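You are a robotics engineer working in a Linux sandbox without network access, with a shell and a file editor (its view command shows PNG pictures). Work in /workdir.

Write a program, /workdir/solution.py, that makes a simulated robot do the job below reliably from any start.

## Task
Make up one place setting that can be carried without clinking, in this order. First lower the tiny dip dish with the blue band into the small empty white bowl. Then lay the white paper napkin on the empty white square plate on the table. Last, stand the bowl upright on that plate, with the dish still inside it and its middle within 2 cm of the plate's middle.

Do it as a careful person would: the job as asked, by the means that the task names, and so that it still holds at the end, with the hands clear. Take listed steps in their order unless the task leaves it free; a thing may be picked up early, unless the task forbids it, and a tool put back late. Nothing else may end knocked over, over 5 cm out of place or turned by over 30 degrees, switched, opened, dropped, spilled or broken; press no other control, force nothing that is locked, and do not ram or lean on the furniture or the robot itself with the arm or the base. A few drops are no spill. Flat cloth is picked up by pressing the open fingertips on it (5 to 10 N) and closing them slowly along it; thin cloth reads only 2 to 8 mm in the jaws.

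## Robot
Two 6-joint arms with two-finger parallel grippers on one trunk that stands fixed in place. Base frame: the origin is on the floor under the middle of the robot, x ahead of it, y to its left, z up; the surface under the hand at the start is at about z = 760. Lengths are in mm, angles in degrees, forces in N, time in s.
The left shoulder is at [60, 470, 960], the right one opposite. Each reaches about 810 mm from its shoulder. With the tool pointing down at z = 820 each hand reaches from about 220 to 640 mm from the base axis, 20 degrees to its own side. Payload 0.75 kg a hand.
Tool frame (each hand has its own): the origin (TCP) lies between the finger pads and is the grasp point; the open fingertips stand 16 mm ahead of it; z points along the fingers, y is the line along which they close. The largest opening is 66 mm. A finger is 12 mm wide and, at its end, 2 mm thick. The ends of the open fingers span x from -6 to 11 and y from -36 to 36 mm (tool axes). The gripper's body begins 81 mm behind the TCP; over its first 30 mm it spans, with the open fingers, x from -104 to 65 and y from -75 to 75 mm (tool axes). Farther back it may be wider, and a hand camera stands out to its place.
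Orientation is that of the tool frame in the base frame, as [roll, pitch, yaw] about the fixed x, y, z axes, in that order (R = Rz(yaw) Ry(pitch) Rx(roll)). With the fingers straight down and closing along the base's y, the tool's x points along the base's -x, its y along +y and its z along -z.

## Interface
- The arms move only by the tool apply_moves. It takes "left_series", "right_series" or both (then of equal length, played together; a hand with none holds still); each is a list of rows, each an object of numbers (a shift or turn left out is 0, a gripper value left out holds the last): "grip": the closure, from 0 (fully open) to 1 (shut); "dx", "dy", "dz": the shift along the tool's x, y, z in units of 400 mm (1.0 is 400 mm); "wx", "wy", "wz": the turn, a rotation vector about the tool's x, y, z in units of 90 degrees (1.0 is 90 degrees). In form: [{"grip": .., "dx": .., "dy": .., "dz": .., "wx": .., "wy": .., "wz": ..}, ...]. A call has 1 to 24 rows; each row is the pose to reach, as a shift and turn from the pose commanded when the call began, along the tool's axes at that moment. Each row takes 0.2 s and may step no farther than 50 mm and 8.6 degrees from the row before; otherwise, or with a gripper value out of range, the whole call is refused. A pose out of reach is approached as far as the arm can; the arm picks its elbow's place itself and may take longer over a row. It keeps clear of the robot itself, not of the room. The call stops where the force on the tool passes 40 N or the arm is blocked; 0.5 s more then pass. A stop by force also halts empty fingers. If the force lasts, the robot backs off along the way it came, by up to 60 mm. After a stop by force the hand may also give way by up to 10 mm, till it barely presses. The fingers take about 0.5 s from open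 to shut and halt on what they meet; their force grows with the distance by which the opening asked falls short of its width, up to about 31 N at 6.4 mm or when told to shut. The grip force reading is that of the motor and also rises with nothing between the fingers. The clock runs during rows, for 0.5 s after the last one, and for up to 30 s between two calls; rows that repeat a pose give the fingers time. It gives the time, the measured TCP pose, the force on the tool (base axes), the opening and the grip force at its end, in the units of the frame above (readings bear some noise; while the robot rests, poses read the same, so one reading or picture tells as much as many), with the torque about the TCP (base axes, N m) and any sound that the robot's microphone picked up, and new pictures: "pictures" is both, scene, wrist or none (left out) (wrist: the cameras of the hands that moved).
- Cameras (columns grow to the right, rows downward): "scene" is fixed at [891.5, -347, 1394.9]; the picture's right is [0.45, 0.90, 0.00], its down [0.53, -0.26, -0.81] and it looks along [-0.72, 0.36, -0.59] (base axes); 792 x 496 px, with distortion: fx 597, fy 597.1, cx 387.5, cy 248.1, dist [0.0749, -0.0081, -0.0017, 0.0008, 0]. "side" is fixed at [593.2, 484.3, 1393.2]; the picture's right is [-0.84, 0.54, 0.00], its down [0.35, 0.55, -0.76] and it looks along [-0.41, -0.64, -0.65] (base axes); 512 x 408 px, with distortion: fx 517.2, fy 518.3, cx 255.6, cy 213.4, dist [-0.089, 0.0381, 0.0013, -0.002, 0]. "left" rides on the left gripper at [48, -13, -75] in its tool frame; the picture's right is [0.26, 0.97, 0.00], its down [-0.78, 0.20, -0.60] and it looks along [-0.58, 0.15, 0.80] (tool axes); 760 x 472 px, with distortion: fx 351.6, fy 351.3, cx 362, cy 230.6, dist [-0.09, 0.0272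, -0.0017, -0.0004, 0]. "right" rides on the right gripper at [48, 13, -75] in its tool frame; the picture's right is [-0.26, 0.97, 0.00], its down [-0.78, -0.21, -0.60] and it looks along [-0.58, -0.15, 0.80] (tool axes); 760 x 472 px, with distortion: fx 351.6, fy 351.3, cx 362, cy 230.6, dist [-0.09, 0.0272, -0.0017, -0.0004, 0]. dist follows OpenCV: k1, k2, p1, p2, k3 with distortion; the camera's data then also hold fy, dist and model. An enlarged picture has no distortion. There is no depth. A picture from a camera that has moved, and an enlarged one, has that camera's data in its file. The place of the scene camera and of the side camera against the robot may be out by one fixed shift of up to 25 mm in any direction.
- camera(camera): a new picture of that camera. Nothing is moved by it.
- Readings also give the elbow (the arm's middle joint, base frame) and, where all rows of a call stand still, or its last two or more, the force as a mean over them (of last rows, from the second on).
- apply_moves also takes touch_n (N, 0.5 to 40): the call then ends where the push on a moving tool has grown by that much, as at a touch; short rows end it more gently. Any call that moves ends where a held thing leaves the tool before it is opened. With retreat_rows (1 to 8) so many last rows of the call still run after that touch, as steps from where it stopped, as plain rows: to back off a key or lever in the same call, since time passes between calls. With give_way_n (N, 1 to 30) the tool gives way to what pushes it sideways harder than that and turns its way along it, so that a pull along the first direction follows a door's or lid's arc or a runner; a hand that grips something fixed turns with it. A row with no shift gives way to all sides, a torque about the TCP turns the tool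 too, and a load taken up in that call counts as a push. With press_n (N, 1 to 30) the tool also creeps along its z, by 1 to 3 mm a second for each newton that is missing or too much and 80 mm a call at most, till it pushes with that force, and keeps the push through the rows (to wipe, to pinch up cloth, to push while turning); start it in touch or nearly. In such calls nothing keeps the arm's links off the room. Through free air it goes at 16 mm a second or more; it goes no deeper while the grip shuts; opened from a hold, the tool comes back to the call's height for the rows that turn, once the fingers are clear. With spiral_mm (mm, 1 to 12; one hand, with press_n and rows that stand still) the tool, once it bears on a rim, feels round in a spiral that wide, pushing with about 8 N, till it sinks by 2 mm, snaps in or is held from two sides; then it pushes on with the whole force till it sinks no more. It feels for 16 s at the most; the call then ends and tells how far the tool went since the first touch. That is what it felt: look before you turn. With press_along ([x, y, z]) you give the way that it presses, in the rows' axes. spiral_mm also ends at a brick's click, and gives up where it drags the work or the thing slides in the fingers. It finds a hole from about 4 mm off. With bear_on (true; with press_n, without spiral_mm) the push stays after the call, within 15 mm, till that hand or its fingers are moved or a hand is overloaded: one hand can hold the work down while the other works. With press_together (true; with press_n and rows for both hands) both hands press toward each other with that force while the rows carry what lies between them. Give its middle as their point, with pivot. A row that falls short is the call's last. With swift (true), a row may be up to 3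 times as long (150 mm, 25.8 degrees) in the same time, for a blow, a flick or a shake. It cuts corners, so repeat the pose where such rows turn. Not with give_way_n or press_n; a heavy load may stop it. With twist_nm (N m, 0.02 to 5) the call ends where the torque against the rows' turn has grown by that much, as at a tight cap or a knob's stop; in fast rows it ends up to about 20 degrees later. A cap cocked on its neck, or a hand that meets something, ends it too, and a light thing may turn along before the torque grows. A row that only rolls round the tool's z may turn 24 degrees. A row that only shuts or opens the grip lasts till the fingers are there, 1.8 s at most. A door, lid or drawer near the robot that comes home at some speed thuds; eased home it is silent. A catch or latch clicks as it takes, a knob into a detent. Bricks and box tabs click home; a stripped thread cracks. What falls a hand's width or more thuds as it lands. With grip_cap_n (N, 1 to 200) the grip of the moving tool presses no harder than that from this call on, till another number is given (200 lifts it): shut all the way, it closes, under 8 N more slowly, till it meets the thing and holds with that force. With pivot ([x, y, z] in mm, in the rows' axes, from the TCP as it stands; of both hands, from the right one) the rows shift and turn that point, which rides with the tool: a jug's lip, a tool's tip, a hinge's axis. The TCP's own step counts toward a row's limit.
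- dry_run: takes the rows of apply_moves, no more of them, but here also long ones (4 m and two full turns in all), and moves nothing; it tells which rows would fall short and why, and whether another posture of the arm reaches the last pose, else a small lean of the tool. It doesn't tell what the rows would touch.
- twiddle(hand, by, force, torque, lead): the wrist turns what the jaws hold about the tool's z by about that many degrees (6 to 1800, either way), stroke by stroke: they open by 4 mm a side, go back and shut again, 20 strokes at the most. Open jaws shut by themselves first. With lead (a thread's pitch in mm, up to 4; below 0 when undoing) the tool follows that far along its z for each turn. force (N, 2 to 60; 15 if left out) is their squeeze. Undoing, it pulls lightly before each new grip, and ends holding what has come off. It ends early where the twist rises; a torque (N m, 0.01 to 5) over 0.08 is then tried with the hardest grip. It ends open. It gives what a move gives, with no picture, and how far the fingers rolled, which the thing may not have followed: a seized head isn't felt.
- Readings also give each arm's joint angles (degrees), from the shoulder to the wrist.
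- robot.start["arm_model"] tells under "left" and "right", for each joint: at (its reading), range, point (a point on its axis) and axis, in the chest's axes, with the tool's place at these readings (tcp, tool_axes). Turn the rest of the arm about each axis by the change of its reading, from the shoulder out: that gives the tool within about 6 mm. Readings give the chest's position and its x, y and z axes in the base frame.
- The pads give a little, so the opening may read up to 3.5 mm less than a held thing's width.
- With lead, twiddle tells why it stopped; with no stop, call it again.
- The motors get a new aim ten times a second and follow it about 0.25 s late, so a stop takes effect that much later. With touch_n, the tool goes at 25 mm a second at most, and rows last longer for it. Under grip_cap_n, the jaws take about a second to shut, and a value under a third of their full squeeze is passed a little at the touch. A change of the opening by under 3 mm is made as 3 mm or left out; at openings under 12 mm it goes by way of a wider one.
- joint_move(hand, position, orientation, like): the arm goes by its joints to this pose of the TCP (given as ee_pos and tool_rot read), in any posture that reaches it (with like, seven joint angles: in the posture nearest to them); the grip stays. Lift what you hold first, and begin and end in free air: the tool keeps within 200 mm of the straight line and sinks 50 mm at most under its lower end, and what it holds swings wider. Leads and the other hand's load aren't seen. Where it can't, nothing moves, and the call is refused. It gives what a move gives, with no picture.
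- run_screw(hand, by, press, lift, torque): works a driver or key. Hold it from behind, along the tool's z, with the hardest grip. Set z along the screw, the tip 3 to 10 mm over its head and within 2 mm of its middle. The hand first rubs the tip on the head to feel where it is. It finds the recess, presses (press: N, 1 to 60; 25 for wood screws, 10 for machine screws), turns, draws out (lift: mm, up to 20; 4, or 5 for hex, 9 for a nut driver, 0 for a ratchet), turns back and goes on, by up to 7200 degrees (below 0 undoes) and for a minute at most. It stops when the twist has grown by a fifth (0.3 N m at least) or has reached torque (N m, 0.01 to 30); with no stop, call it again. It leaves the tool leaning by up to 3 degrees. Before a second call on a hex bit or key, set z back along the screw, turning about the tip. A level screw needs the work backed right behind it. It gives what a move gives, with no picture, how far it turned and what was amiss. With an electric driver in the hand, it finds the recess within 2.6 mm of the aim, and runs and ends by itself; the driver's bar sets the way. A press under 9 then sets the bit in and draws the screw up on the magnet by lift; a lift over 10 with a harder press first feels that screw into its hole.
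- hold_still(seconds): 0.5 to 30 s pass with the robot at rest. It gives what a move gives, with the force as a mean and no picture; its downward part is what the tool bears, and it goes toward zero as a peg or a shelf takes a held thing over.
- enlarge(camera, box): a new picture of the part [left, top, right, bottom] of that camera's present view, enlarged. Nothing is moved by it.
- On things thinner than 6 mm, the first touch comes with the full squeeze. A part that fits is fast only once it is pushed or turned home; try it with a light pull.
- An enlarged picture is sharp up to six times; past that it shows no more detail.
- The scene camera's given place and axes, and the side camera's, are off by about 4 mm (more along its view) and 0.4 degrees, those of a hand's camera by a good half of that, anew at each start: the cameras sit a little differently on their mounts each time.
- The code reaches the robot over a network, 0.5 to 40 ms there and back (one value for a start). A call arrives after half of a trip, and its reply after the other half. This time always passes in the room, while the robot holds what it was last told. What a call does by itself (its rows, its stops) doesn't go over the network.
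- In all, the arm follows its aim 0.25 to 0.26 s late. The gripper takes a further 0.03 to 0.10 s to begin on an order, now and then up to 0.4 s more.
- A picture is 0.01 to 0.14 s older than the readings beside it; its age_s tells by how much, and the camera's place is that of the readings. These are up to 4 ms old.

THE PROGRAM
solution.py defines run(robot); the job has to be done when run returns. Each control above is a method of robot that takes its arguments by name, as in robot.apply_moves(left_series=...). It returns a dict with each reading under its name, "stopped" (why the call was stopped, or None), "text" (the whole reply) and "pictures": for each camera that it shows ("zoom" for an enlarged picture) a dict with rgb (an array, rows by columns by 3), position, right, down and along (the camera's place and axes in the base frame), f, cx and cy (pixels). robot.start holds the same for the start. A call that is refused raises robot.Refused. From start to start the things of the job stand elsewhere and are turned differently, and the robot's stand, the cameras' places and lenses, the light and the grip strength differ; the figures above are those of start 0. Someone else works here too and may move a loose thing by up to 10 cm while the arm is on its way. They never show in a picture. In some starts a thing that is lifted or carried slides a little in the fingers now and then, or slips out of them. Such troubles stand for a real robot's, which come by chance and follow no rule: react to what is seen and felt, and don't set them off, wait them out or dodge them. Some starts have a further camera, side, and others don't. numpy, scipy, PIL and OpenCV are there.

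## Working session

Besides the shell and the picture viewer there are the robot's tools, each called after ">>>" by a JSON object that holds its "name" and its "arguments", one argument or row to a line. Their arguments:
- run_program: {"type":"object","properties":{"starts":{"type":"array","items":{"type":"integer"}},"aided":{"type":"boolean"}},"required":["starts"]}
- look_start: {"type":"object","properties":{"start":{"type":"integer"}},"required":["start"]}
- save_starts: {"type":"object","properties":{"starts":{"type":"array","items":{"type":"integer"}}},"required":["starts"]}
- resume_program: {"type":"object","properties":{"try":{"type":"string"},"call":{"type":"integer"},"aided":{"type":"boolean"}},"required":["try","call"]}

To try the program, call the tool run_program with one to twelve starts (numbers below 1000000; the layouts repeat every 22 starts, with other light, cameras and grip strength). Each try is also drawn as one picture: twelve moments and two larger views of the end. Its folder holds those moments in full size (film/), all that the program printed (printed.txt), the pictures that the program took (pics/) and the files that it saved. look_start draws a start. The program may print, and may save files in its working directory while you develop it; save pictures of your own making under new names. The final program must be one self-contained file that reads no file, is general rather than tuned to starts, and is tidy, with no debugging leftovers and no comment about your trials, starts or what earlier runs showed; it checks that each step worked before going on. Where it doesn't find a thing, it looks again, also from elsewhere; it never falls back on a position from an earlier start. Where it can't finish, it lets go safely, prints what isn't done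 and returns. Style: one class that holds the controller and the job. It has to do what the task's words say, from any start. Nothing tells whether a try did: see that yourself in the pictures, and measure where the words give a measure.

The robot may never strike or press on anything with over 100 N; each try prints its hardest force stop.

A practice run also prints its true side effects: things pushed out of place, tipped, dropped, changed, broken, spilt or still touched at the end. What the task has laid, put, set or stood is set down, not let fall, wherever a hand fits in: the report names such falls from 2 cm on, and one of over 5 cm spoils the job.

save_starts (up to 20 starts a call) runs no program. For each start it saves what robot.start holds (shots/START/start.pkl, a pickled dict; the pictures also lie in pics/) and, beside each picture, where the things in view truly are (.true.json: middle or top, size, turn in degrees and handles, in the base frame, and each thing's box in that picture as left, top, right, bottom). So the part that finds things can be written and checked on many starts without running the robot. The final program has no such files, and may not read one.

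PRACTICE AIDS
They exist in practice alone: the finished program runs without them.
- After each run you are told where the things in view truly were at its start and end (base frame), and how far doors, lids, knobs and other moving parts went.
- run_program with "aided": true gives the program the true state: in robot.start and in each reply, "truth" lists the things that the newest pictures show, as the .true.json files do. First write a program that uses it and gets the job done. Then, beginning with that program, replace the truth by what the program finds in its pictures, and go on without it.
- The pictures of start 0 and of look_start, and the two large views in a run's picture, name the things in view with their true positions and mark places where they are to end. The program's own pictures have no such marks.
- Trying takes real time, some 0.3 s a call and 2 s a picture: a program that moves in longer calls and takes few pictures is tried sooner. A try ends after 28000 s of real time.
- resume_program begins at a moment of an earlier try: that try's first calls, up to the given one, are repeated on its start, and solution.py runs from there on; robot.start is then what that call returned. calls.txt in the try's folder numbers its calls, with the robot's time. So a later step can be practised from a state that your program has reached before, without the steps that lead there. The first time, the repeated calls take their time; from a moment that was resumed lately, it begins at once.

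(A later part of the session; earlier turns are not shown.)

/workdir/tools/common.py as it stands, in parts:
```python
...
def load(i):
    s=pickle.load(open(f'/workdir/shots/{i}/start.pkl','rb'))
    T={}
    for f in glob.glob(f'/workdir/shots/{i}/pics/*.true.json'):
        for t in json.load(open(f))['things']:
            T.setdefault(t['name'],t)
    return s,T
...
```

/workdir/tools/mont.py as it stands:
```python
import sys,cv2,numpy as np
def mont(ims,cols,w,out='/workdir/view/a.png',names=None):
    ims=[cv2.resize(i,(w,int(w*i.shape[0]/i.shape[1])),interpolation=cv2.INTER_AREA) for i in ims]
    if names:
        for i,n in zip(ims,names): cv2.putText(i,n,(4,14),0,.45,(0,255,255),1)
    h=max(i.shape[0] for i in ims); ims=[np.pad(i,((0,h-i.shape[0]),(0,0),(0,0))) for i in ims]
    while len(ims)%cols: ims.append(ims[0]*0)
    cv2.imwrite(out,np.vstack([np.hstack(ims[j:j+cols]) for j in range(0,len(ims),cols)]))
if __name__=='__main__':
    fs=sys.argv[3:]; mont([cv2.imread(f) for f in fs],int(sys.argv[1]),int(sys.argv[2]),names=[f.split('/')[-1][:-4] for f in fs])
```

>>> {"name": "run_program", "arguments": {
  "starts": [1,6,7,12,14,16,18,19,20,21],
  "aided": true
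}}

```text
start 1: the program ran to its end; ended at 231 s after 142 calls; force stops 0; side effects: none; picture: runs/029_start1/film.png
truly, at the start (base frame, mm): dip dish middle [662.0, -168.0, 775.0], turned 108.0 degrees; small bowl middle [433.0, 80.0, 788.0], turned 146.0 degrees; paper napkin middle [440.0, -390.0, 761.0], its own corners [[379.0, -355.0, 760.0], [399.0, -447.0, 760.0], [495.0, -429.0, 760.0], [477.0, -336.0, 761.0]], 100% lying open; plate at the table edge middle [420.0, -200.0, 770.0], turned -90.0 degrees; wrapper roller handle middle [309.0, 220.0, 817.0], turned to -0.0 degrees (shut 0.0, open 30.0); dough disc middle [462.0, 278.0, 765.0]; wrapper roller middle [291.0, 344.0, 780.0], turned to 0.0 degrees (shut 0.0, open 360.0); dough disc middle [397.0, 355.0, 765.0]
truly, at the end (base frame, mm): dip dish middle [397.0, -198.0, 795.0], turned 86.0 degrees; small bowl middle [396.0, -199.0, 797.0], turned 83.0 degrees; paper napkin middle [369.0, -191.0, 776.0], its own corners [[393.0, -130.0, 772.0], [321.0, -170.0, 794.0], [346.0, -221.0, 806.0], [419.0, -227.0, 769.0]], 77% lying open; plate at the table edge middle [395.0, -198.0, 770.0], turned -89.0 degrees; wrapper roller handle middle [309.0, 220.0, 817.0], turned to -0.0 degrees (shut 0.0, open 30.0); chopsticks middle [510.0, -710.0, 764.0], turned -2.0 degrees; wrapper roller middle [291.0, 344.0, 780.0], turned to 0.0 degrees (shut 0.0, open 360.0); teaspoon middle [550.0, -630.0, 767.0], turned -10.0 degrees; wrapper roller swivel middle [276.0, 479.0, 781.0], turned to 0.0 degrees (shut 0.0, open 360.0)
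truly, parts that move: wrapper roller handle turns from 0 (shut) to 30 (open) degrees: -0 at the start, -0 to -0 on the way, -0 at the end; wrapper roller turns from 0 (shut) to 360 (open) degrees: 0 at the start, 0 to 0 on the way, 0 at the end; wrapper roller swivel turns from 0 (shut) to 360 (open) degrees: 0 at the start, 0 to 0 on the way, 0 at the end

start 6: the program ran to its end; ended at 208 s after 131 calls; force stops 0; side effects: none; picture: runs/029_start6/film.png
truly, at the start (base frame, mm): dip dish middle [568.0, -110.0, 775.0], turned -129.0 degrees; small bowl middle [422.0, 139.0, 788.0], turned -149.0 degrees; paper napkin middle [390.0, -340.0, 761.0], its own corners [[329.0, -305.0, 760.0], [349.0, -397.0, 760.0], [445.0, -379.0, 760.0], [427.0, -286.0, 761.0]], 100% lying open; plate at the table edge middle [340.0, -160.0, 770.0], turned -71.0 degrees; wrapper roller handle middle [259.0, 270.0, 817.0], turned to -0.0 degrees (shut 0.0, open 30.0); dough disc middle [412.0, 328.0, 765.0]; wrapper roller middle [241.0, 394.0, 780.0], turned to 0.0 degrees (shut 0.0, open 360.0); dough disc middle [347.0, 405.0, 765.0]; dumpling middle [705.0, -334.0, 774.0]; flour bowl middle [727.0, 133.0, 790.0], turned -90.0 degrees
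truly, at the end (base frame, mm): dip dish middle [336.0, -163.0, 797.0], turned -159.0 degrees; small bowl middle [332.0, -161.0, 797.0], turned 159.0 degrees; paper napkin middle [347.0, -149.0, 774.0], its own corners [[293.0, -139.0, 785.0], [322.0, -208.0, 781.0], [409.0, -171.0, 784.0], [351.0, -98.0, 777.0]], 85% lying open; plate at the table edge middle [332.0, -162.0, 770.0], turned -70.0 degrees; chopsticks middle [460.0, -660.0, 764.0], turned -2.0 degrees; teaspoon middle [500.0, -580.0, 767.0], turned -10.0 degrees; wrapper roller handle middle [259.0, 270.0, 817.0], turned to -0.0 degrees (shut 0.0, open 30.0); wrapper roller middle [241.0, 394.0, 780.0], turned to 0.0 degrees (shut 0.0, open 360.0)
truly, parts that move: wrapper roller handle turns from 0 (shut) to 30 (open) degrees: -0 at the start, -0 to -0 on the way, -0 at the end; wrapper roller turns from 0 (shut) to 360 (open) degrees: 0 at the start, 0 to 0 on the way, 0 at the end; wrapper roller swivel turns from 0 (shut) to 360 (open) degrees: 0 at the start, 0 to 0 on the way, 0 at the end
Setback: the fingers shut on too little of the napkin

start 7: the program ran to its end; ended at 249 s after 163 calls; force stops 0; side effects: none; picture: runs/029_start7/film.png
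truly, at the start (base frame, mm): dip dish middle [512.0, -120.0, 775.0], turned 138.0 degrees; small bowl middle [390.0, 131.0, 788.0], turned -135.0 degrees; paper napkin middle [390.0, -340.0, 761.0], its own corners [[329.0, -305.0, 760.0], [349.0, -397.0, 760.0], [445.0, -379.0, 760.0], [427.0, -286.0, 761.0]], 100% lying open; plate at the table edge middle [308.0, -102.0, 770.0], turned 65.0 degrees; wrapper roller handle middle [259.0, 270.0, 817.0], turned to -0.0 degrees (shut 0.0, open 30.0); dough disc middle [412.0, 328.0, 765.0]; wrapper roller middle [241.0, 394.0, 780.0], turned to 0.0 degrees (shut 0.0, open 360.0)
truly, at the end (base frame, mm): dip dish middle [319.0, -111.0, 800.0], turned 115.0 degrees; small bowl middle [310.0, -113.0, 797.0], turned 172.0 degrees; paper napkin middle [317.0, -108.0, 771.0], its own corners [[253.0, -119.0, 770.0], [315.0, -170.0, 784.0], [383.0, -112.0, 775.0], [316.0, -45.0, 773.0]], 93% lying open; plate at the table edge middle [304.0, -111.0, 770.0], turned 65.0 degrees; chopsticks middle [460.0, -660.0, 764.0], turned -2.0 degrees; teaspoon middle [500.0, -580.0, 767.0], turned -10.0 degrees; wrapper roller handle middle [259.0, 270.0, 817.0], turned to -0.0 degrees (shut 0.0, open 30.0); wrapper roller middle [241.0, 394.0, 780.0], turned to 0.0 degrees (shut 0.0, open 360.0)
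truly, parts that move: wrapper roller handle turns from 0 (shut) to 30 (open) degrees: -0 at the start, -0 to -0 on the way, -0 at the end; wrapper roller turns from 0 (shut) to 360 (open) degrees: 0 at the start, 0 to 0 on the way, 0 at the end; wrapper roller swivel turns from 0 (shut) to 360 (open) degrees: 0 at the start, 0 to 0 on the way, 0 at the end
Setback: the fingers stand too far apart on this side of the dish to fit into the bowl
Setback: the fingers stand too far apart on this side of the dish to fit into the bowl
Setback: the fingers stand too far apart on this side of the dish to fit into the bowl

start 12: the program ran to its end; ended at 170 s after 101 calls; force stops 0; side effects: none; picture: runs/029_start12/film.png
truly, at the start (base frame, mm): dip dish middle [614.0, 108.0, 775.0], turned 48.0 degrees; small bowl middle [373.0, 120.0, 788.0], turned -84.0 degrees; paper napkin middle [440.0, -240.0, 761.0], its own corners [[379.0, -205.0, 760.0], [399.0, -297.0, 760.0], [495.0, -279.0, 760.0], [477.0, -186.0, 761.0]], 100% lying open; plate at the table edge middle [420.0, -50.0, 770.0], turned -90.0 degrees; wrapper roller handle middle [308.0, 370.0, 817.0], turned to -0.0 degrees (shut 0.0, open 30.0); dough disc middle [462.0, 428.0, 765.0]; wrapper roller middle [291.0, 494.0, 780.0], turned to 0.0 degrees (shut 0.0, open 360.0); dough disc middle [397.0, 505.0, 765.0]
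truly, at the end (base frame, mm): dip dish middle [422.0, -55.0, 796.0], turned -47.0 degrees; small bowl middle [419.0, -55.0, 797.0], turned 135.0 degrees; paper napkin middle [426.0, -36.0, 771.0], its own corners [[385.0, -86.0, 779.0], [457.0, -84.0, 792.0], [479.0, 5.0, 774.0], [385.0, 12.0, 774.0]], 96% lying open; plate at the table edge middle [420.0, -54.0, 770.0], turned -90.0 degrees; chopsticks middle [510.0, -560.0, 764.0], turned -2.0 degrees; teaspoon middle [550.0, -480.0, 767.0], turned -10.0 degrees; wrapper roller handle middle [308.0, 370.0, 817.0], turned to -0.0 degrees (shut 0.0, open 30.0)
truly, parts that move: wrapper roller handle turns from 0 (shut) to 30 (open) degrees: -0 at the start, -0 to -0 on the way, -0 at the end; wrapper roller turns from 0 (shut) to 360 (open) degrees: 0 at the start, 0 to 0 on the way, 0 at the end; wrapper roller swivel turns from 0 (shut) to 360 (open) degrees: 0 at the start, 0 to 0 on the way, 0 at the end

start 14: the program ran to its end; ended at 149 s after 95 calls; force stops 0; side effects: none; picture: runs/029_start14/film.png
truly, at the start (base frame, mm): dip dish middle [661.0, -161.0, 775.0], turned -14.0 degrees; small bowl middle [406.0, 1.0, 788.0], turned -83.0 degrees; paper napkin middle [390.0, -440.0, 761.0], its own corners [[329.0, -405.0, 760.0], [349.0, -497.0, 760.0], [445.0, -479.0, 760.0], [427.0, -386.0, 761.0]], 100% lying open; plate at the table edge middle [415.0, -214.0, 770.0], turned -178.0 degrees; wrapper roller handle middle [259.0, 170.0, 817.0], turned to -0.0 degrees (shut 0.0, open 30.0); dough disc middle [412.0, 228.0, 765.0]; wrapper roller middle [241.0, 294.0, 780.0], turned to 0.0 degrees (shut 0.0, open 360.0); dough disc middle [347.0, 305.0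, 765.0]; dumpling middle [705.0, -434.0, 774.0]; flour bowl middle [727.0, 33.0, 790.0], turned -90.0 degrees; dumpling middle [714.0, -507.0, 773.0]; dumpling middle [743.0, -428.0, 773.0]; teaspoon middle [500.0, -680.0, 767.0], turned -10.0 degrees
truly, at the end (base frame, mm): dip dish middle [398.0, -220.0, 797.0], turned -73.0 degrees; small bowl middle [398.0, -215.0, 797.0], turned -112.0 degrees; paper napkin middle [404.0, -215.0, 771.0], its own corners [[347.0, -177.0, 771.0], [360.0, -250.0, 791.0], [451.0, -262.0, 772.0], [447.0, -167.0, 772.0]], 97% lying open; plate at the table edge middle [400.0, -215.0, 770.0], turned -179.0 degrees; wrapper roller handle middle [259.0, 170.0, 817.0], turned to -0.0 degrees (shut 0.0, open 30.0); wrapper roller middle [241.0, 294.0, 780.0], turned to 0.0 degrees (shut 0.0, open 360.0); teaspoon middle [500.0, -680.0, 767.0], turned -10.0 degrees; chopsticks middle [460.0, -760.0, 764.0], turned -2.0 degrees; wrapper roller swivel middle [226.0, 429.0, 781.0], turned to 0.0 degrees (shut 0.0, open 360.0); dough disc middle [347.0, 305.0, 765.0]
truly, parts that move: wrapper roller handle turns from 0 (shut) to 30 (open) degrees: -0 at the start, -0 to -0 on the way, -0 at the end; wrapper roller turns from 0 (shut) to 360 (open) degrees: 0 at the start, 0 to 0 on the way, 0 at the end; wrapper roller swivel turns from 0 (shut) to 360 (open) degrees: 0 at the start, 0 to 0 on the way, 0 at the end

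start 16: the program ran to its end; ended at 151 s after 98 calls; force stops 0; side effects: none; picture: runs/029_start16/film.png
truly, at the start (base frame, mm): dip dish middle [601.0, 98.0, 775.0], turned 24.0 degrees; small bowl middle [445.0, 108.0, 788.0], turned -27.0 degrees; paper napkin middle [440.0, -290.0, 761.0], its own corners [[379.0, -255.0, 760.0], [399.0, -347.0, 760.0], [495.0, -329.0, 760.0], [477.0, -236.0, 761.0]], 100% lying open; plate at the table edge middle [386.0, -115.0, 770.0], turned 2.0 degrees; finished dumpling wrapper middle [381.0, 788.0, 769.0], its own corners [[352.0, 818.0, 769.0], [353.0, 760.0, 769.0], [411.0, 758.0, 770.0], [410.0, 817.0, 769.0]], 100% lying open; finished dumpling wrapper middle [386.0, 794.0, 770.0], its own corners [[357.0, 823.0, 770.0], [358.0, 767.0, 770.0], [414.0, 765.0, 770.0], [414.0, 822.0, 771.0]], 100% lying open; finished dumpling wrapper middle [379.0, 810.0, 772.0], its own corners [[348.0, 841.0, 770.0], [348.0, 780.0, 772.0], [411.0, 778.0, 771.0], [410.0, 840.0, 772.0]], 100% lying open; plate of wrappers middle [377.0, 804.0, 770.0], turned -88.0 degrees; finished dumpling wrapper middle [366.0, 831.0, 771.0], its own corners [[338.0, 860.0, 772.0], [335.0, 802.0, 770.0], [397.0, 806.0, 772.0], [396.0, 859.0, 771.0]], 100% lying open; finished dumpling wrapper middle [423.0, 796.0, 774.0], its own corners [[396.0, 824.0, 776.0], [395.0, 768.0, 773.0], [454.0, 772.0, 776.0], [451.0, 823.0, 775.0]], 100% lying open; wrapper roller swivel middle [276.0, 579.0, 781.0], turned to 0.0 degrees (shut 0.0, open 360.0); finished dumpling wrapper middle [408.0, 851.0, 772.0], its own corners [[381.0, 881.0, 775.0], [380.0, 819.0, 770.0], [438.0, 826.0, 771.0], [438.0, 878.0, 779.0]], 100%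 lying open; wrapper roller middle [291.0, 444.0, 780.0], turned to 0.0 degrees (shut 0.0, open 360.0); dough disc middle [397.0, 455.0, 765.0]; dough piece middle [629.0, 799.0, 772.0]; dough piece middle [661.0, 731.0, 772.0]
truly, at the end (base frame, mm): dip dish middle [383.0, -113.0, 795.0], turned 11.0 degrees; small bowl middle [383.0, -113.0, 797.0], turned -92.0 degrees; paper napkin middle [356.0, -110.0, 772.0], its own corners [[318.0, -78.0, 803.0], [315.0, -145.0, 791.0], [398.0, -160.0, 768.0], [402.0, -65.0, 769.0]], 90% lying open; plate at the table edge middle [380.0, -116.0, 770.0], turned 1.0 degrees; chopsticks middle [510.0, -610.0, 764.0], turned -2.0 degrees; wrapper roller handle middle [308.0, 320.0, 817.0], turned to -0.0 degrees (shut 0.0, open 30.0); teaspoon middle [550.0, -530.0, 767.0], turned -10.0 degrees; wrapper roller middle [291.0, 444.0, 780.0], turned to 0.0 degrees (shut 0.0, open 360.0)
truly, parts that move: wrapper roller swivel turns from 0 (shut) to 360 (open) degrees: 0 at the start, 0 to 0 on the way, 0 at the end; wrapper roller turns from 0 (shut) to 360 (open) degrees: 0 at the start, 0 to 0 on the way, 0 at the end; wrapper roller handle turns from 0 (shut) to 30 (open) degrees: -0 at the start, -0 to -0 on the way, -0 at the end

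start 18: the program ran to its end; ended at 158 s after 96 calls; force stops 0; side effects: none; picture: runs/029_start18/film.png
truly, at the start (base frame, mm): dip dish middle [525.0, 28.0, 775.0], turned 125.0 degrees; small bowl middle [269.0, 39.0, 788.0], turned -15.0 degrees; paper napkin middle [390.0, -340.0, 761.0], its own corners [[329.0, -305.0, 760.0], [349.0, -397.0, 760.0], [445.0, -379.0, 760.0], [427.0, -286.0, 761.0]], 100% lying open; plate at the table edge middle [318.0, -164.0, 770.0], turned 165.0 degrees; wrapper roller handle middle [259.0, 270.0, 817.0], turned to -0.0 degrees (shut 0.0, open 30.0); dough disc middle [412.0, 328.0, 765.0]; wrapper roller middle [241.0, 394.0, 780.0], turned to 0.0 degrees (shut 0.0, open 360.0); dough disc middle [347.0, 405.0, 765.0]; dumpling middle [705.0, -334.0, 774.0]; flour bowl middle [727.0, 133.0, 790.0], turned -90.0 degrees
truly, at the end (base frame, mm): dip dish middle [329.0, -180.0, 797.0], turned 88.0 degrees; small bowl middle [324.0, -179.0, 797.0], turned -84.0 degrees; paper napkin middle [323.0, -172.0, 771.0], its own corners [[271.0, -206.0, 768.0], [341.0, -225.0, 790.0], [383.0, -145.0, 772.0], [293.0, -116.0, 773.0]], 90% lying open; plate at the table edge middle [316.0, -177.0, 770.0], turned 163.0 degrees; chopsticks middle [460.0, -660.0, 764.0], turned -2.0 degrees; teaspoon middle [500.0, -580.0, 767.0], turned -10.0 degrees; wrapper roller handle middle [259.0, 270.0, 817.0], turned to -0.0 degrees (shut 0.0, open 30.0); wrapper roller middle [241.0, 394.0, 780.0], turned to 0.0 degrees (shut 0.0, open 360.0)
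truly, parts that move: wrapper roller handle turns from 0 (shut) to 30 (open) degrees: -0 at the start, -0 to -0 on the way, -0 at the end; wrapper roller turns from 0 (shut) to 360 (open) degrees: 0 at the start, 0 to 0 on the way, 0 at the end; wrapper roller swivel turns from 0 (shut) to 360 (open) degrees: 0 at the start, 0 to 0 on the way, 0 at the end

start 19: the program ran to its end; ended at 156 s after 96 calls; force stops 0; side effects: none; picture: runs/029_start19/film.png
truly, at the start (base frame, mm): dip dish middle [557.0, 16.0, 775.0], turned 35.0 degrees; small bowl middle [289.0, 0.0, 788.0], turned 69.0 degrees; paper napkin middle [390.0, -340.0, 761.0], its own corners [[329.0, -305.0, 760.0], [349.0, -397.0, 760.0], [445.0, -379.0, 760.0], [427.0, -286.0, 761.0]], 100% lying open; plate at the table edge middle [336.0, -177.0, 770.0], turned -1.0 degrees; finished dumpling wrapper middle [373.0, 746.0, 774.0], its own corners [[346.0, 774.0, 776.0], [345.0, 718.0, 773.0], [404.0, 722.0, 776.0], [401.0, 773.0, 775.0]], 100% lying open; finished dumpling wrapper middle [336.0, 744.0, 770.0], its own corners [[307.0, 773.0, 770.0], [308.0, 717.0, 770.0], [364.0, 715.0, 770.0], [364.0, 772.0, 771.0]], 100% lying open; finished dumpling wrapper middle [331.0, 738.0, 769.0], its own corners [[302.0, 768.0, 769.0], [303.0, 710.0, 769.0], [361.0, 708.0, 770.0], [360.0, 767.0, 769.0]], 100% lying open; finished dumpling wrapper middle [329.0, 760.0, 772.0], its own corners [[298.0, 791.0, 770.0], [298.0, 730.0, 772.0], [361.0, 728.0, 771.0], [360.0, 790.0, 772.0]], 100% lying open; plate of wrappers middle [327.0, 754.0, 770.0], turned -88.0 degrees; finished dumpling wrapper middle [316.0, 781.0, 771.0], its own corners [[288.0, 810.0, 772.0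], [285.0, 752.0, 770.0], [347.0, 756.0, 772.0], [346.0, 809.0, 771.0]], 100% lying open; finished dumpling wrapper middle [358.0, 801.0, 772.0], its own corners [[331.0, 831.0, 775.0], [330.0, 769.0, 770.0], [388.0, 776.0, 771.0], [388.0, 828.0, 779.0]], 100% lying open; wrapper roller swivel middle [226.0, 529.0, 781.0], turned to 0.0 degrees (shut 0.0, open 360.0); dough piece middle [579.0, 749.0, 772.0]; dough piece middle [611.0, 681.0, 772.0]; dough piece middle [623.0, 646.0, 772.0]; dough piece middle [566.0, 497.0, 773.0]
truly, at the end (base frame, mm): dip dish middle [330.0, -187.0, 795.0], turned 94.0 degrees; small bowl middle [330.0, -187.0, 797.0], turned 120.0 degrees; paper napkin middle [327.0, -182.0, 772.0], its own corners [[304.0, -227.0, 797.0], [359.0, -221.0, 793.0], [372.0, -133.0, 773.0], [278.0, -142.0, 774.0]], 90% lying open; plate at the table edge middle [336.0, -192.0, 770.0], turned 0.0 degrees; chopsticks middle [460.0, -660.0, 764.0], turned -2.0 degrees; teaspoon middle [500.0, -580.0, 767.0], turned -10.0 degrees; wrapper roller handle middle [258.0, 270.0, 817.0], turned to -0.0 degrees (shut 0.0, open 30.0); wrapper roller middle [241.0, 394.0, 780.0], turned to 0.0 degrees (shut 0.0, open 360.0)
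truly, parts that move: wrapper roller swivel turns from 0 (shut) to 360 (open) degrees: 0 at the start, 0 to 0 on the way, 0 at the end; wrapper roller turns from 0 (shut) to 360 (open) degrees: 0 at the start, 0 to 0 on the way, 0 at the end; wrapper roller handle turns from 0 (shut) to 30 (open) degrees: -0 at the start, -0 to -0 on the way, -0 at the end

start 20: the program ran to its end; ended at 235 s after 160 calls; force stops 0; side effects: none; picture: runs/029_start20/film.png
truly, at the start (base frame, mm): dip dish middle [588.0, -32.0, 775.0], turned 104.0 degrees; small bowl middle [354.0, 78.0, 788.0], turned 31.0 degrees; paper napkin middle [390.0, -340.0, 761.0], its own corners [[329.0, -305.0, 760.0], [349.0, -397.0, 760.0], [445.0, -379.0, 760.0], [427.0, -286.0, 761.0]], 100% lying open; plate at the table edge middle [324.0, -152.0, 770.0], turned 166.0 degrees; wrapper roller handle middle [259.0, 270.0, 817.0], turned to -0.0 degrees (shut 0.0, open 30.0); dough disc middle [412.0, 328.0, 765.0]; wrapper roller middle [241.0, 394.0, 780.0], turned to 0.0 degrees (shut 0.0, open 360.0); dough disc middle [347.0, 405.0, 765.0]
truly, at the end (base frame, mm): dip dish middle [324.0, -158.0, 795.0], turned 117.0 degrees; small bowl middle [324.0, -158.0, 797.0], turned -12.0 degrees; paper napkin middle [340.0, -149.0, 771.0], its own corners [[283.0, -185.0, 777.0], [364.0, -210.0, 784.0], [400.0, -121.0, 776.0], [310.0, -94.0, 771.0]], 99% lying open; plate at the table edge middle [321.0, -159.0, 770.0], turned 159.0 degrees; chopsticks middle [460.0, -660.0, 764.0], turned -2.0 degrees; teaspoon middle [500.0, -580.0, 767.0], turned -10.0 degrees; wrapper roller handle middle [259.0, 270.0, 817.0], turned to -0.0 degrees (shut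 0.0, open 30.0); wrapper roller middle [241.0, 394.0, 780.0], turned to 0.0 degrees (shut 0.0, open 360.0); dough disc middle [347.0, 405.0, 765.0]
truly, parts that move: wrapper roller handle turns from 0 (shut) to 30 (open) degrees: -0 at the start, -0 to -0 on the way, -0 at the end; wrapper roller turns from 0 (shut) to 360 (open) degrees: 0 at the start, 0 to 0 on the way, 0 at the end; wrapper roller swivel turns from 0 (shut) to 360 (open) degrees: 0 at the start, 0 to 0 on the way, 0 at the end
Setback: the dish does not show in the fingers
Setback: stopped in row 7 (right hand): the held thing left the tool; the commanded pose is now the measured one
Setback: stopped in row 7 (right hand): the held thing left the tool; the commanded pose is now the measured one
Setback: the bowl does not show in the fingers

start 21: the program ran to its end; ended at 189 s after 113 calls; force stops 0; side effects: none; picture: runs/029_start21/film.png
truly, at the start (base frame, mm): dip dish middle [601.0, -54.0, 775.0], turned -168.0 degrees; small bowl middle [365.0, 126.0, 788.0], turned -103.0 degrees; paper napkin middle [390.0, -340.0, 761.0], its own corners [[329.0, -305.0, 760.0], [349.0, -397.0, 760.0], [445.0, -379.0, 760.0], [427.0, -286.0, 761.0]], 100% lying open; plate at the table edge middle [337.0, -155.0, 770.0], turned -172.0 degrees; wrapper roller handle middle [259.0, 270.0, 817.0], turned to -0.0 degrees (shut 0.0, open 30.0); dough disc middle [412.0, 328.0, 765.0]; wrapper roller middle [241.0, 394.0, 780.0], turned to 0.0 degrees (shut 0.0, open 360.0); dough disc middle [347.0, 405.0, 765.0]
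truly, at the end (base frame, mm): dip dish middle [318.0, -154.0, 795.0], turned 180.0 degrees; small bowl middle [318.0, -154.0, 797.0], turned -103.0 degrees; paper napkin middle [328.0, -153.0, 771.0], its own corners [[280.0, -117.0, 769.0], [293.0, -191.0, 791.0], [379.0, -196.0, 772.0], [365.0, -102.0, 775.0]], 90% lying open; plate at the table edge middle [322.0, -158.0, 770.0], turned -173.0 degrees; chopsticks middle [460.0, -660.0, 764.0], turned -2.0 degrees; teaspoon middle [500.0, -580.0, 767.0], turned -10.0 degrees; wrapper roller handle middle [259.0, 270.0, 817.0], turned to -0.0 degrees (shut 0.0, open 30.0); wrapper roller middle [241.0, 394.0, 780.0], turned to 0.0 degrees (shut 0.0, open 360.0); dough disc middle [347.0, 405.0, 765.0]
truly, parts that move: wrapper roller handle turns from 0 (shut) to 30 (open) degrees: -0 at the start, -0 to -0 on the way, -0 at the end; wrapper roller turns from 0 (shut) to 360 (open) degrees: 0 at the start, 0 to 0 on the way, 0 at the end; wrapper roller swivel turns from 0 (shut) to 360 (open) degrees: 0 at the start, 0 to 0 on the way, 0 at the end
```

```bash
cd /workdir && tools/sm 'runs/029*'; python3 tools/napstat.py 'runs/029*'; for d in runs/029*; do grep -H -E 'dish 3 0' $d/mov.txt | sed -e 's/runs.//' -e 's/.mov.txt:/ /' -e 's/dish 3 0.*err//' -e 's/ms.*//' | tr '\n' ' '; echo; done; python3 tools/mont.py 5 320 runs/029*/end.jpg
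```

```text
029_start1 r:survey@0 l:take b@8 d12 d16 l:set_aside@16 td8 r:take d@29 d12 d5 d5 d5 d5 tilt1/2 r:take n@62 td-7 td2 paper(17.,-19.1,0.25) r:take n@88 td0 td0 paper(-10.6,24.4,0.83) tilt4/2 r:take b@116 d12 d16 d15 td-1 tilt3/3 END [T, T, T] 224.3 real 574  dish [397 -198 795] tilt 3 bowl [396 -199 797] tilt 0 plate [395 -198 770] tilt 0 [369 -191 776] top 806.0 open 0.77
029_start12 r:survey@0 l:take d@12 d14 d11 d13 d12 d12 tilt13/13 r:take n@42 td-4 td-2 paper(4.,21.5,0.76) tilt13/13 l:take b@71 d8 d10 d13 td6 tilt7/7 END [T, T, T] 163.2 real 349  dish [422 -55 796] tilt 7 bowl [419 -55 797] tilt 0 plate [420 -54 770] tilt 0 [426 -36 771] top 792.0 open 0.96
029_start14 r:survey@0 r:take d@12 d12 d9 d9 d9 d9 tilt1/0 r:take n@41 td-7 td0 paper(10.,1.3,0.80) tilt1/0 r:take b@69 d13 d14 d14 td0 tilt16/18 END [T, T, T] 141.8 real 332  dish [398 -220 797] tilt 18 bowl [398 -215 797] tilt 0 plate [400 -215 770] tilt 0 [404 -215 771] top 791.0 open 0.97
029_start16 r:survey@0 l:take d@12 d13 d12 d12 d11 d11 tilt0/0 r:take n@44 td-5 td3 paper(-18.5,5.4,0.82) tilt1/0 r:take b@72 d11 d15 d15 td4 tilt0/0 END [T, T, T] 143.4 real 333  dish [383 -113 795] tilt 0 bowl [383 -113 797] tilt 0 plate [380 -116 770] tilt 0 [356 -110 772] top 803.0 open 0.9
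029_start18 r:survey@0 l:take d@12 d11 d10 d10 d9 d10 tilt13/13 r:take n@42 td1 td1 paper(9.6,12.5,0.76) tilt13/13 r:take b@70 d12 d17 d22 td5 tilt17/18 END [T, T, T] 151.0 real 340  dish [329 -180 797] tilt 18 bowl [324 -179 797] tilt 0 plate [316 -177 770] tilt 0 [323 -172 771] top 790.0 open 0.9
029_start19 r:survey@0 l:take d@12 d14 d12 d12 d12 d11 tilt15/17 r:take n@42 td-2 td5 paper(-3.4,18.,0.83) tilt16/17 r:take b@70 d15 d12 d12 td7 tilt0/0 END [T, T, T] 149.0 real 338  dish [330 -187 795] tilt 0 bowl [330 -187 797] tilt 0 plate [336 -192 770] tilt 0 [327 -182 772] top 797.0 open 0.9
029_start20 r:survey@0 r:take d@12 d13 !!the dish does not show in the fingers () r:set_aside@20 !!row 7 (right hand): the held thing left the to r:take d@30 d14 d11 !!row 7 (right hand): the held thing left the to l:take d@52 d12 d13 d13 d12 d14 tilt3/2 r:take n@82 td-1 td-4 paper(13.5,12.,0.78) tilt2/2 r:take b@109 d13 d15 !!the bowl does not show in the fingers () r:set_aside@120 td10 tilt2/0 r:take b@132 d15 d21 d22 td1 tilt2/0 END [T, T, T] 227.7 real 488  dish [324 -158 795] tilt 0 bowl [324 -158 797] tilt 0 plate [321 -159 770] tilt 0 [340 -149 771] top 784.0 open 0.99
029_start21 r:survey@0 l:take b@8 d12 d8 l:set_aside@16 td-2 r:take d@29 d13 d11 d10 d10 d11 tilt17/17 r:take n@59 td3 td-1 paper(12.,7.6,0.81) tilt17/17 r:take b@87 d12 d19 d14 td1 tilt1/0 END [T, T, T] 181.8 real 410  dish [318 -154 795] tilt 0 bowl [318 -154 797] tilt 0 plate [322 -158 770] tilt 0 [328 -153 771] top 791.0 open 0.9
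029_start6 r:survey@0 l:take b@8 d12 d13 l:set_aside@16 td2 r:take d@29 d12 d11 d9 d9 d7 tilt3/0 r:take n@59 td7 !!the fingers shut on too little of the napkin () paper(38.8,75.,0.10) r:take n@77 td6 td-1 paper(21.1,9.3,0.73) tilt1/0 r:take b@105 d13 d12 d12 td-4 tilt16/17 END [T, T, T] 201.0 real 452  dish [336 -163 797] tilt 17 bowl [332 -161 797] tilt 0 plate [332 -162 770] tilt 0 [347 -149 774] top 789.0 open 0.85
029_start7 r:survey@0 l:take b@8 d14 d16 l:set_aside@16 td2 r:take d@30 d13 !!the fingers stand too far apart on this side of the dish  r:take d@45 d10 !!the fingers stand too far apart on this side of the dish  r:take d@63 d11 !!the fingers stand too far apart on this side of the dish  r:take d@78 d11 d9 d11 d11 d10 tilt28/29 r:take n@109 td6 td3 paper(14.3,4.4,0.82) tilt29/29 r:take b@137 d15 d17 d19 td3 tilt29/29 END [T, T, T] 241.4 real 536  dish [319 -111 800] tilt 29 bowl [310 -113 797] tilt 0 plate [304 -111 770] tilt 0 [317 -108 771] top 784.0 open 0.93
029_start1 hd2 held(8,14,129) free(44,5,50) o0.32 | held(-74,14,22) free(13,6,-2) o0.85 | held(-42,13,8) free(49,0,1) o0.90 top784 plate -13.0
029_start1 hd2 held(24,4,142) free(50,17,67) o0.42 | held(-68,1,38) free(3,19,0) o0.73 | held(-67,7,24) free(10,18,0) o0.78 top799 plate -12.0
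029_start12 hd92 held(27,4,132) free(53,-14,42) o0.26 | held(-52,-1,19) free(34,-12,0) o0.89 | held(-32,-2,6) free(62,-13,4) o0.96 top784 plate -4.0
029_start14 hd-1 held(11,-8,132) free(47,-8,53) o0.32 | held(-66,-6,28) free(17,-5,-2) o0.83 | held(-42,-3,10) free(50,3,1) o0.92 top791 plate -15.0
029_start16 hd3 held(36,-5,142) free(55,-0,54) o0.29 | held(-47,1,46) free(13,1,-2) o0.76 | held(-62,8,26) free(22,3,-2) o0.89 top802 plate -7.0
029_start18 hd73 held(13,-19,126) free(54,-17,52) o0.43 | held(-62,-10,24) free(20,-6,-2) o0.86 | held(-36,-6,8) free(55,-6,2) o0.91 top788 plate -14.0
029_start19 hd85 held(40,11,132) free(56,13,46) o0.32 | held(-51,2,39) free(16,12,-1) o0.83 | held(-27,2,27) free(53,15,3) o0.88 top801 plate -15.0
029_start20 hd77 held(22,-9,134) free(53,-23,46) o0.32 | held(-52,-3,34) free(31,-16,-0) o0.90 | held(-38,-6,12) free(56,-19,3) o0.99 top782 plate -11.0
029_start21 hd11 held(18,5,133) free(41,3,53) o0.22 | held(-60,6,30) free(11,-3,-2) o0.80 | held(-32,5,8) free(52,-2,2) o0.88 top786 plate -16.0
029_start6 hd24 held(33,3,126) free(46,-10,36) o0.22 | held(-55,4,26) free(29,-2,0) o0.90 | held(-29,2,6) free(59,-2,4) o0.95 top781 plate -9.0
029_start7 hd63 held(16,-9,124) free(49,-22,50) o0.31 | held(-62,-9,20) free(20,-25,0) o0.83 | held(-41,1,3) free(50,-25,2) o0.93 top782 plate -10.0
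029_start1 49 r  -0.1 -0.4 -0.2  
029_start12 30 l  0.5 -1.4 2.4  
029_start14 30 r  -0.0 -0.4 -0.1  
029_start16 31 l  1.0 -1.3 4.5  029_start16 32 l  1.0 -1.1 1.0  
029_start18 30 l  0.3 -1.8 3.0  
029_start19 30 l  -0.9 -0.6 3.2  
029_start20 69 l  2.2 -3.2 4.4  029_start20 70 l  0.5 -2.3 -0.6  
029_start21 46 r  -2.0 -1.0 -1.6  
029_start6 46 r  -0.1 -0.1 -2.0  
029_start7 95 r  2.8 -0.9 5.6  029_start7 96 r  1.1 -0.6 2.3  
```

View /workdir/view/a.png

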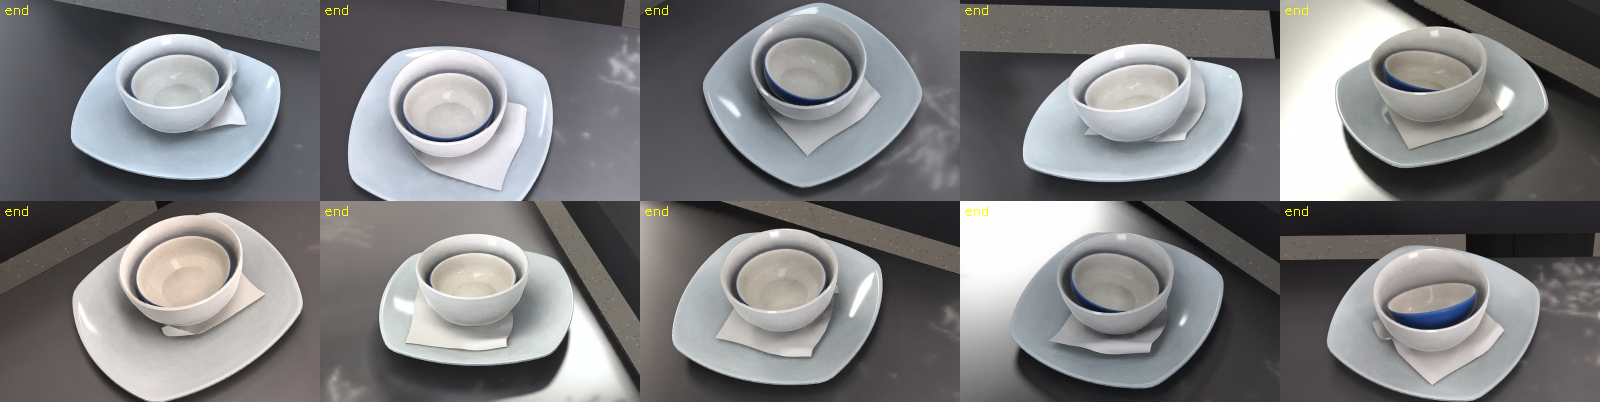

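```bash
cd /workdir && python3 tools/relstat.py 'runs/029*'; for f in runs/029_start7/*_r_dish.pkl; do python3 - $f <<'E'
import sys,pickle,numpy as np
p=pickle.load(open(sys.argv[1],'rb')); t=p['truth'].get('dip dish'); h=p['pose'][0]-p['things'][0]['middle']; a=np.degrees(np.arctan2(h[1],h[0]))
if p['opening']<30 and p['pose'][0][2]<830: print(sys.argv[1][-13:-4],'dir %.0f az %.0f'%(a,(a-t['yaw'])%360),t['centre'],p['opening'],end='; ')
E
done; tools/lg runs/029_start1/log.txt | grep -A3 -B1 paper; ls runs/029_start1/*_r_plate.jpg
```

```text
029_start1 r [1.4 5.6] w 2.3 pre (3,0,26) t1 bt0 post (-0,1,-1) t2 bt0 bowl moved [0. 1. 0.]
029_start12 l [ 1. 12.9] w 3.2 pre (6,-1,27) t1 bt0 post (-3,1,0) t13 bt0 bowl moved [0. 0. 0.]
029_start14 r [0.2 9.6] w 3.2 pre (3,1,23) t2 bt0 post (0,0,-2) t0 bt0 bowl moved [1. 0. 0.]
029_start16 l [ 1.7 11.1] w 2.2 pre (5,-1,27) t1 bt0 post (0,0,-2) t0 bt0 bowl moved [ 4. -1.  0.]
029_start18 l [ 0.3 10.4] w 2.0 pre (6,-0,26) t1 bt0 post (-3,2,0) t13 bt0 bowl moved [0. 1. 0.]
029_start19 l [ 0.6 11.9] w 2.5 pre (2,-1,23) t1 bt0 post (-4,-3,1) t17 bt0 bowl moved [ 2. -1.  0.]
029_start20 l [ 0.2 14.5] w 2.9 pre (5,2,19) t2 bt0 post (-0,-1,-1) t2 bt0 bowl moved [ 2. -3.  0.]
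029_start21 r [ 1.3 11. ] w 3.2 pre (3,-1,25) t1 bt0 post (-3,-4,1) t17 bt0 bowl moved [-3.  0.  0.]
029_start6 r [1.6 7.3] w 3.5 pre (7,-4,30) t1 bt1 post (0,0,-2) t0 bt0 bowl moved [ 0. -1. -1.]
029_start7 r [ 2.9 10.6] w 8.7 pre (11,-2,29) t2 bt1 post (8,2,4) t29 bt0 bowl moved [-1. -2. -1.]
19_r_dish dir -173 az 49 [512.0, -120.0, 775.0] 23.9; 20_r_dish dir -172 az 50 [512.0, -120.0, 775.0] 23.9; 26_r_dish dir 97 az 318 [477.0, -163.0, 775.0] 23.8; 27_r_dish dir 159 az 20 [477.0, -163.0, 775.0] 23.8; 28_r_dish dir 160 az 21 [477.0, -163.0, 775.0] 23.8; 34_r_dish dir 140 az 355 [480.0, -160.0, 775.0] 24.3; 35_r_dish dir 141 az 356 [480.0, -160.0, 775.0] 24.3; 41_r_dish dir -134 az 79 [483.0, -159.0, 775.0] 23.9; 42_r_dish dir -139 az 74 [483.0, -159.0, 775.0] 23.9; 43_r_dish dir -135 az 73 [480.0, -158.0, 798.0] 8.9; 45_r_dish dir -160 az 74 [423.0, -37.0, 798.0] 8.9; [81 t139] right lay_napkin 
 paper [17. -19.1 -10.5] size 0.25 T:[412 -191 771] top 784.0 open 0.9 T:plate [407 -199 770] tilt 0
 40_r_plate b0.71 s0.71 v0.80 [400.8 -191.2 776.8] lean 0.2 T:plate [407 -199 770] tilt 0
 41_scene_plate b0.96 s0.96 v1.00 [398.5 -175.8 784.4] lean 0.3 T:plate [407 -199 770] tilt 0
 42_side_plate b0.77 s0.77 v1.00 [408.5 -174.7 774.2] lean 0.6 T:plate [407 -199 770] tilt 0
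--
[107 t187] right lay_napkin 
 paper [-10.6 24.4 -8.6] size 0.83 T:[366 -191 773] top 799.0 open 0.78 T:plate [395 -198 770] tilt 0
 48_r_plate b0.72 s0.72 v0.82 [389.2 -189.9 776.8] lean 0.0 T:plate [395 -198 770] tilt 0
[110 t189] right stand_bowl 
 49_r_plate b0.71 s0.71 v0.89 [388.3 -190. 776.5] lean 0.5 T:plate [395 -198 770] tilt 0
runs/029_start1/32_r_plate.jpg
runs/029_start1/40_r_plate.jpg
runs/029_start1/48_r_plate.jpg
runs/029_start1/49_r_plate.jpg
runs/029_start1/62_r_plate.jpg
runs/029_start1/64_r_plate.jpg
```

```bash
cd /workdir && cat tools/ov2.py | head -40; python3 tools/mont.py 2 700 runs/029_start1/40_r_plate.jpg runs/029_start1/48_r_plate.jpg runs/029_start7/43_r_dish.jpg runs/029_start21/2[78]_r_dish.jpg
```

```text
import pickle,sys,numpy as np,cv2
sys.path.insert(0,'/workdir/tools'); from mont import mont
exec(open('/workdir/src/vision.py').read()); exec(open('/workdir/src/arm.py').read())
np.set_printoptions(precision=1,suppress=True,linewidth=200)
def loadcam(f):
    d=pickle.load(open(f,'rb'))
    if 'png' in d: d['cam']['rgb']=cv2.imdecode(d['png'],1)
    cam=prepare(d['cam']); cam['free']=np.unpackbits(d['free'])[:cam['free'].size].reshape(cam['free'].shape); return d,cam
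def over(cam,f,z=3,m=15):
    lo=np.maximum(f['pixels'].min(0)-m,0).astype(int); hi=np.minimum(f['pixels'].max(0)+m,cam['rgb'].shape[1::-1]).astype(int)
    im=cv2.resize(cam['rgb'][lo[1]:hi[1],lo[0]:hi[0],::-1],None,fx=z,fy=z,interpolation=cv2.INTER_CUBIC)
    for p,h,u in zip(f['pixels'],f['hits'],usable(cam,f['pixels'])):
        if u: cv2.circle(im,tuple(((p-lo+.5)*z*8).astype(int)),10,(0,int(255*h),int(255*(1-h))),-1,cv2.LINE_AA,3)
    return im
if __name__=='__main__':
    ims=[]
    for f in sys.argv[1:]:
        d,cam=loadcam(f); ims.append(over(cam,d['things'][0]))
    mont(ims,2,780)
```

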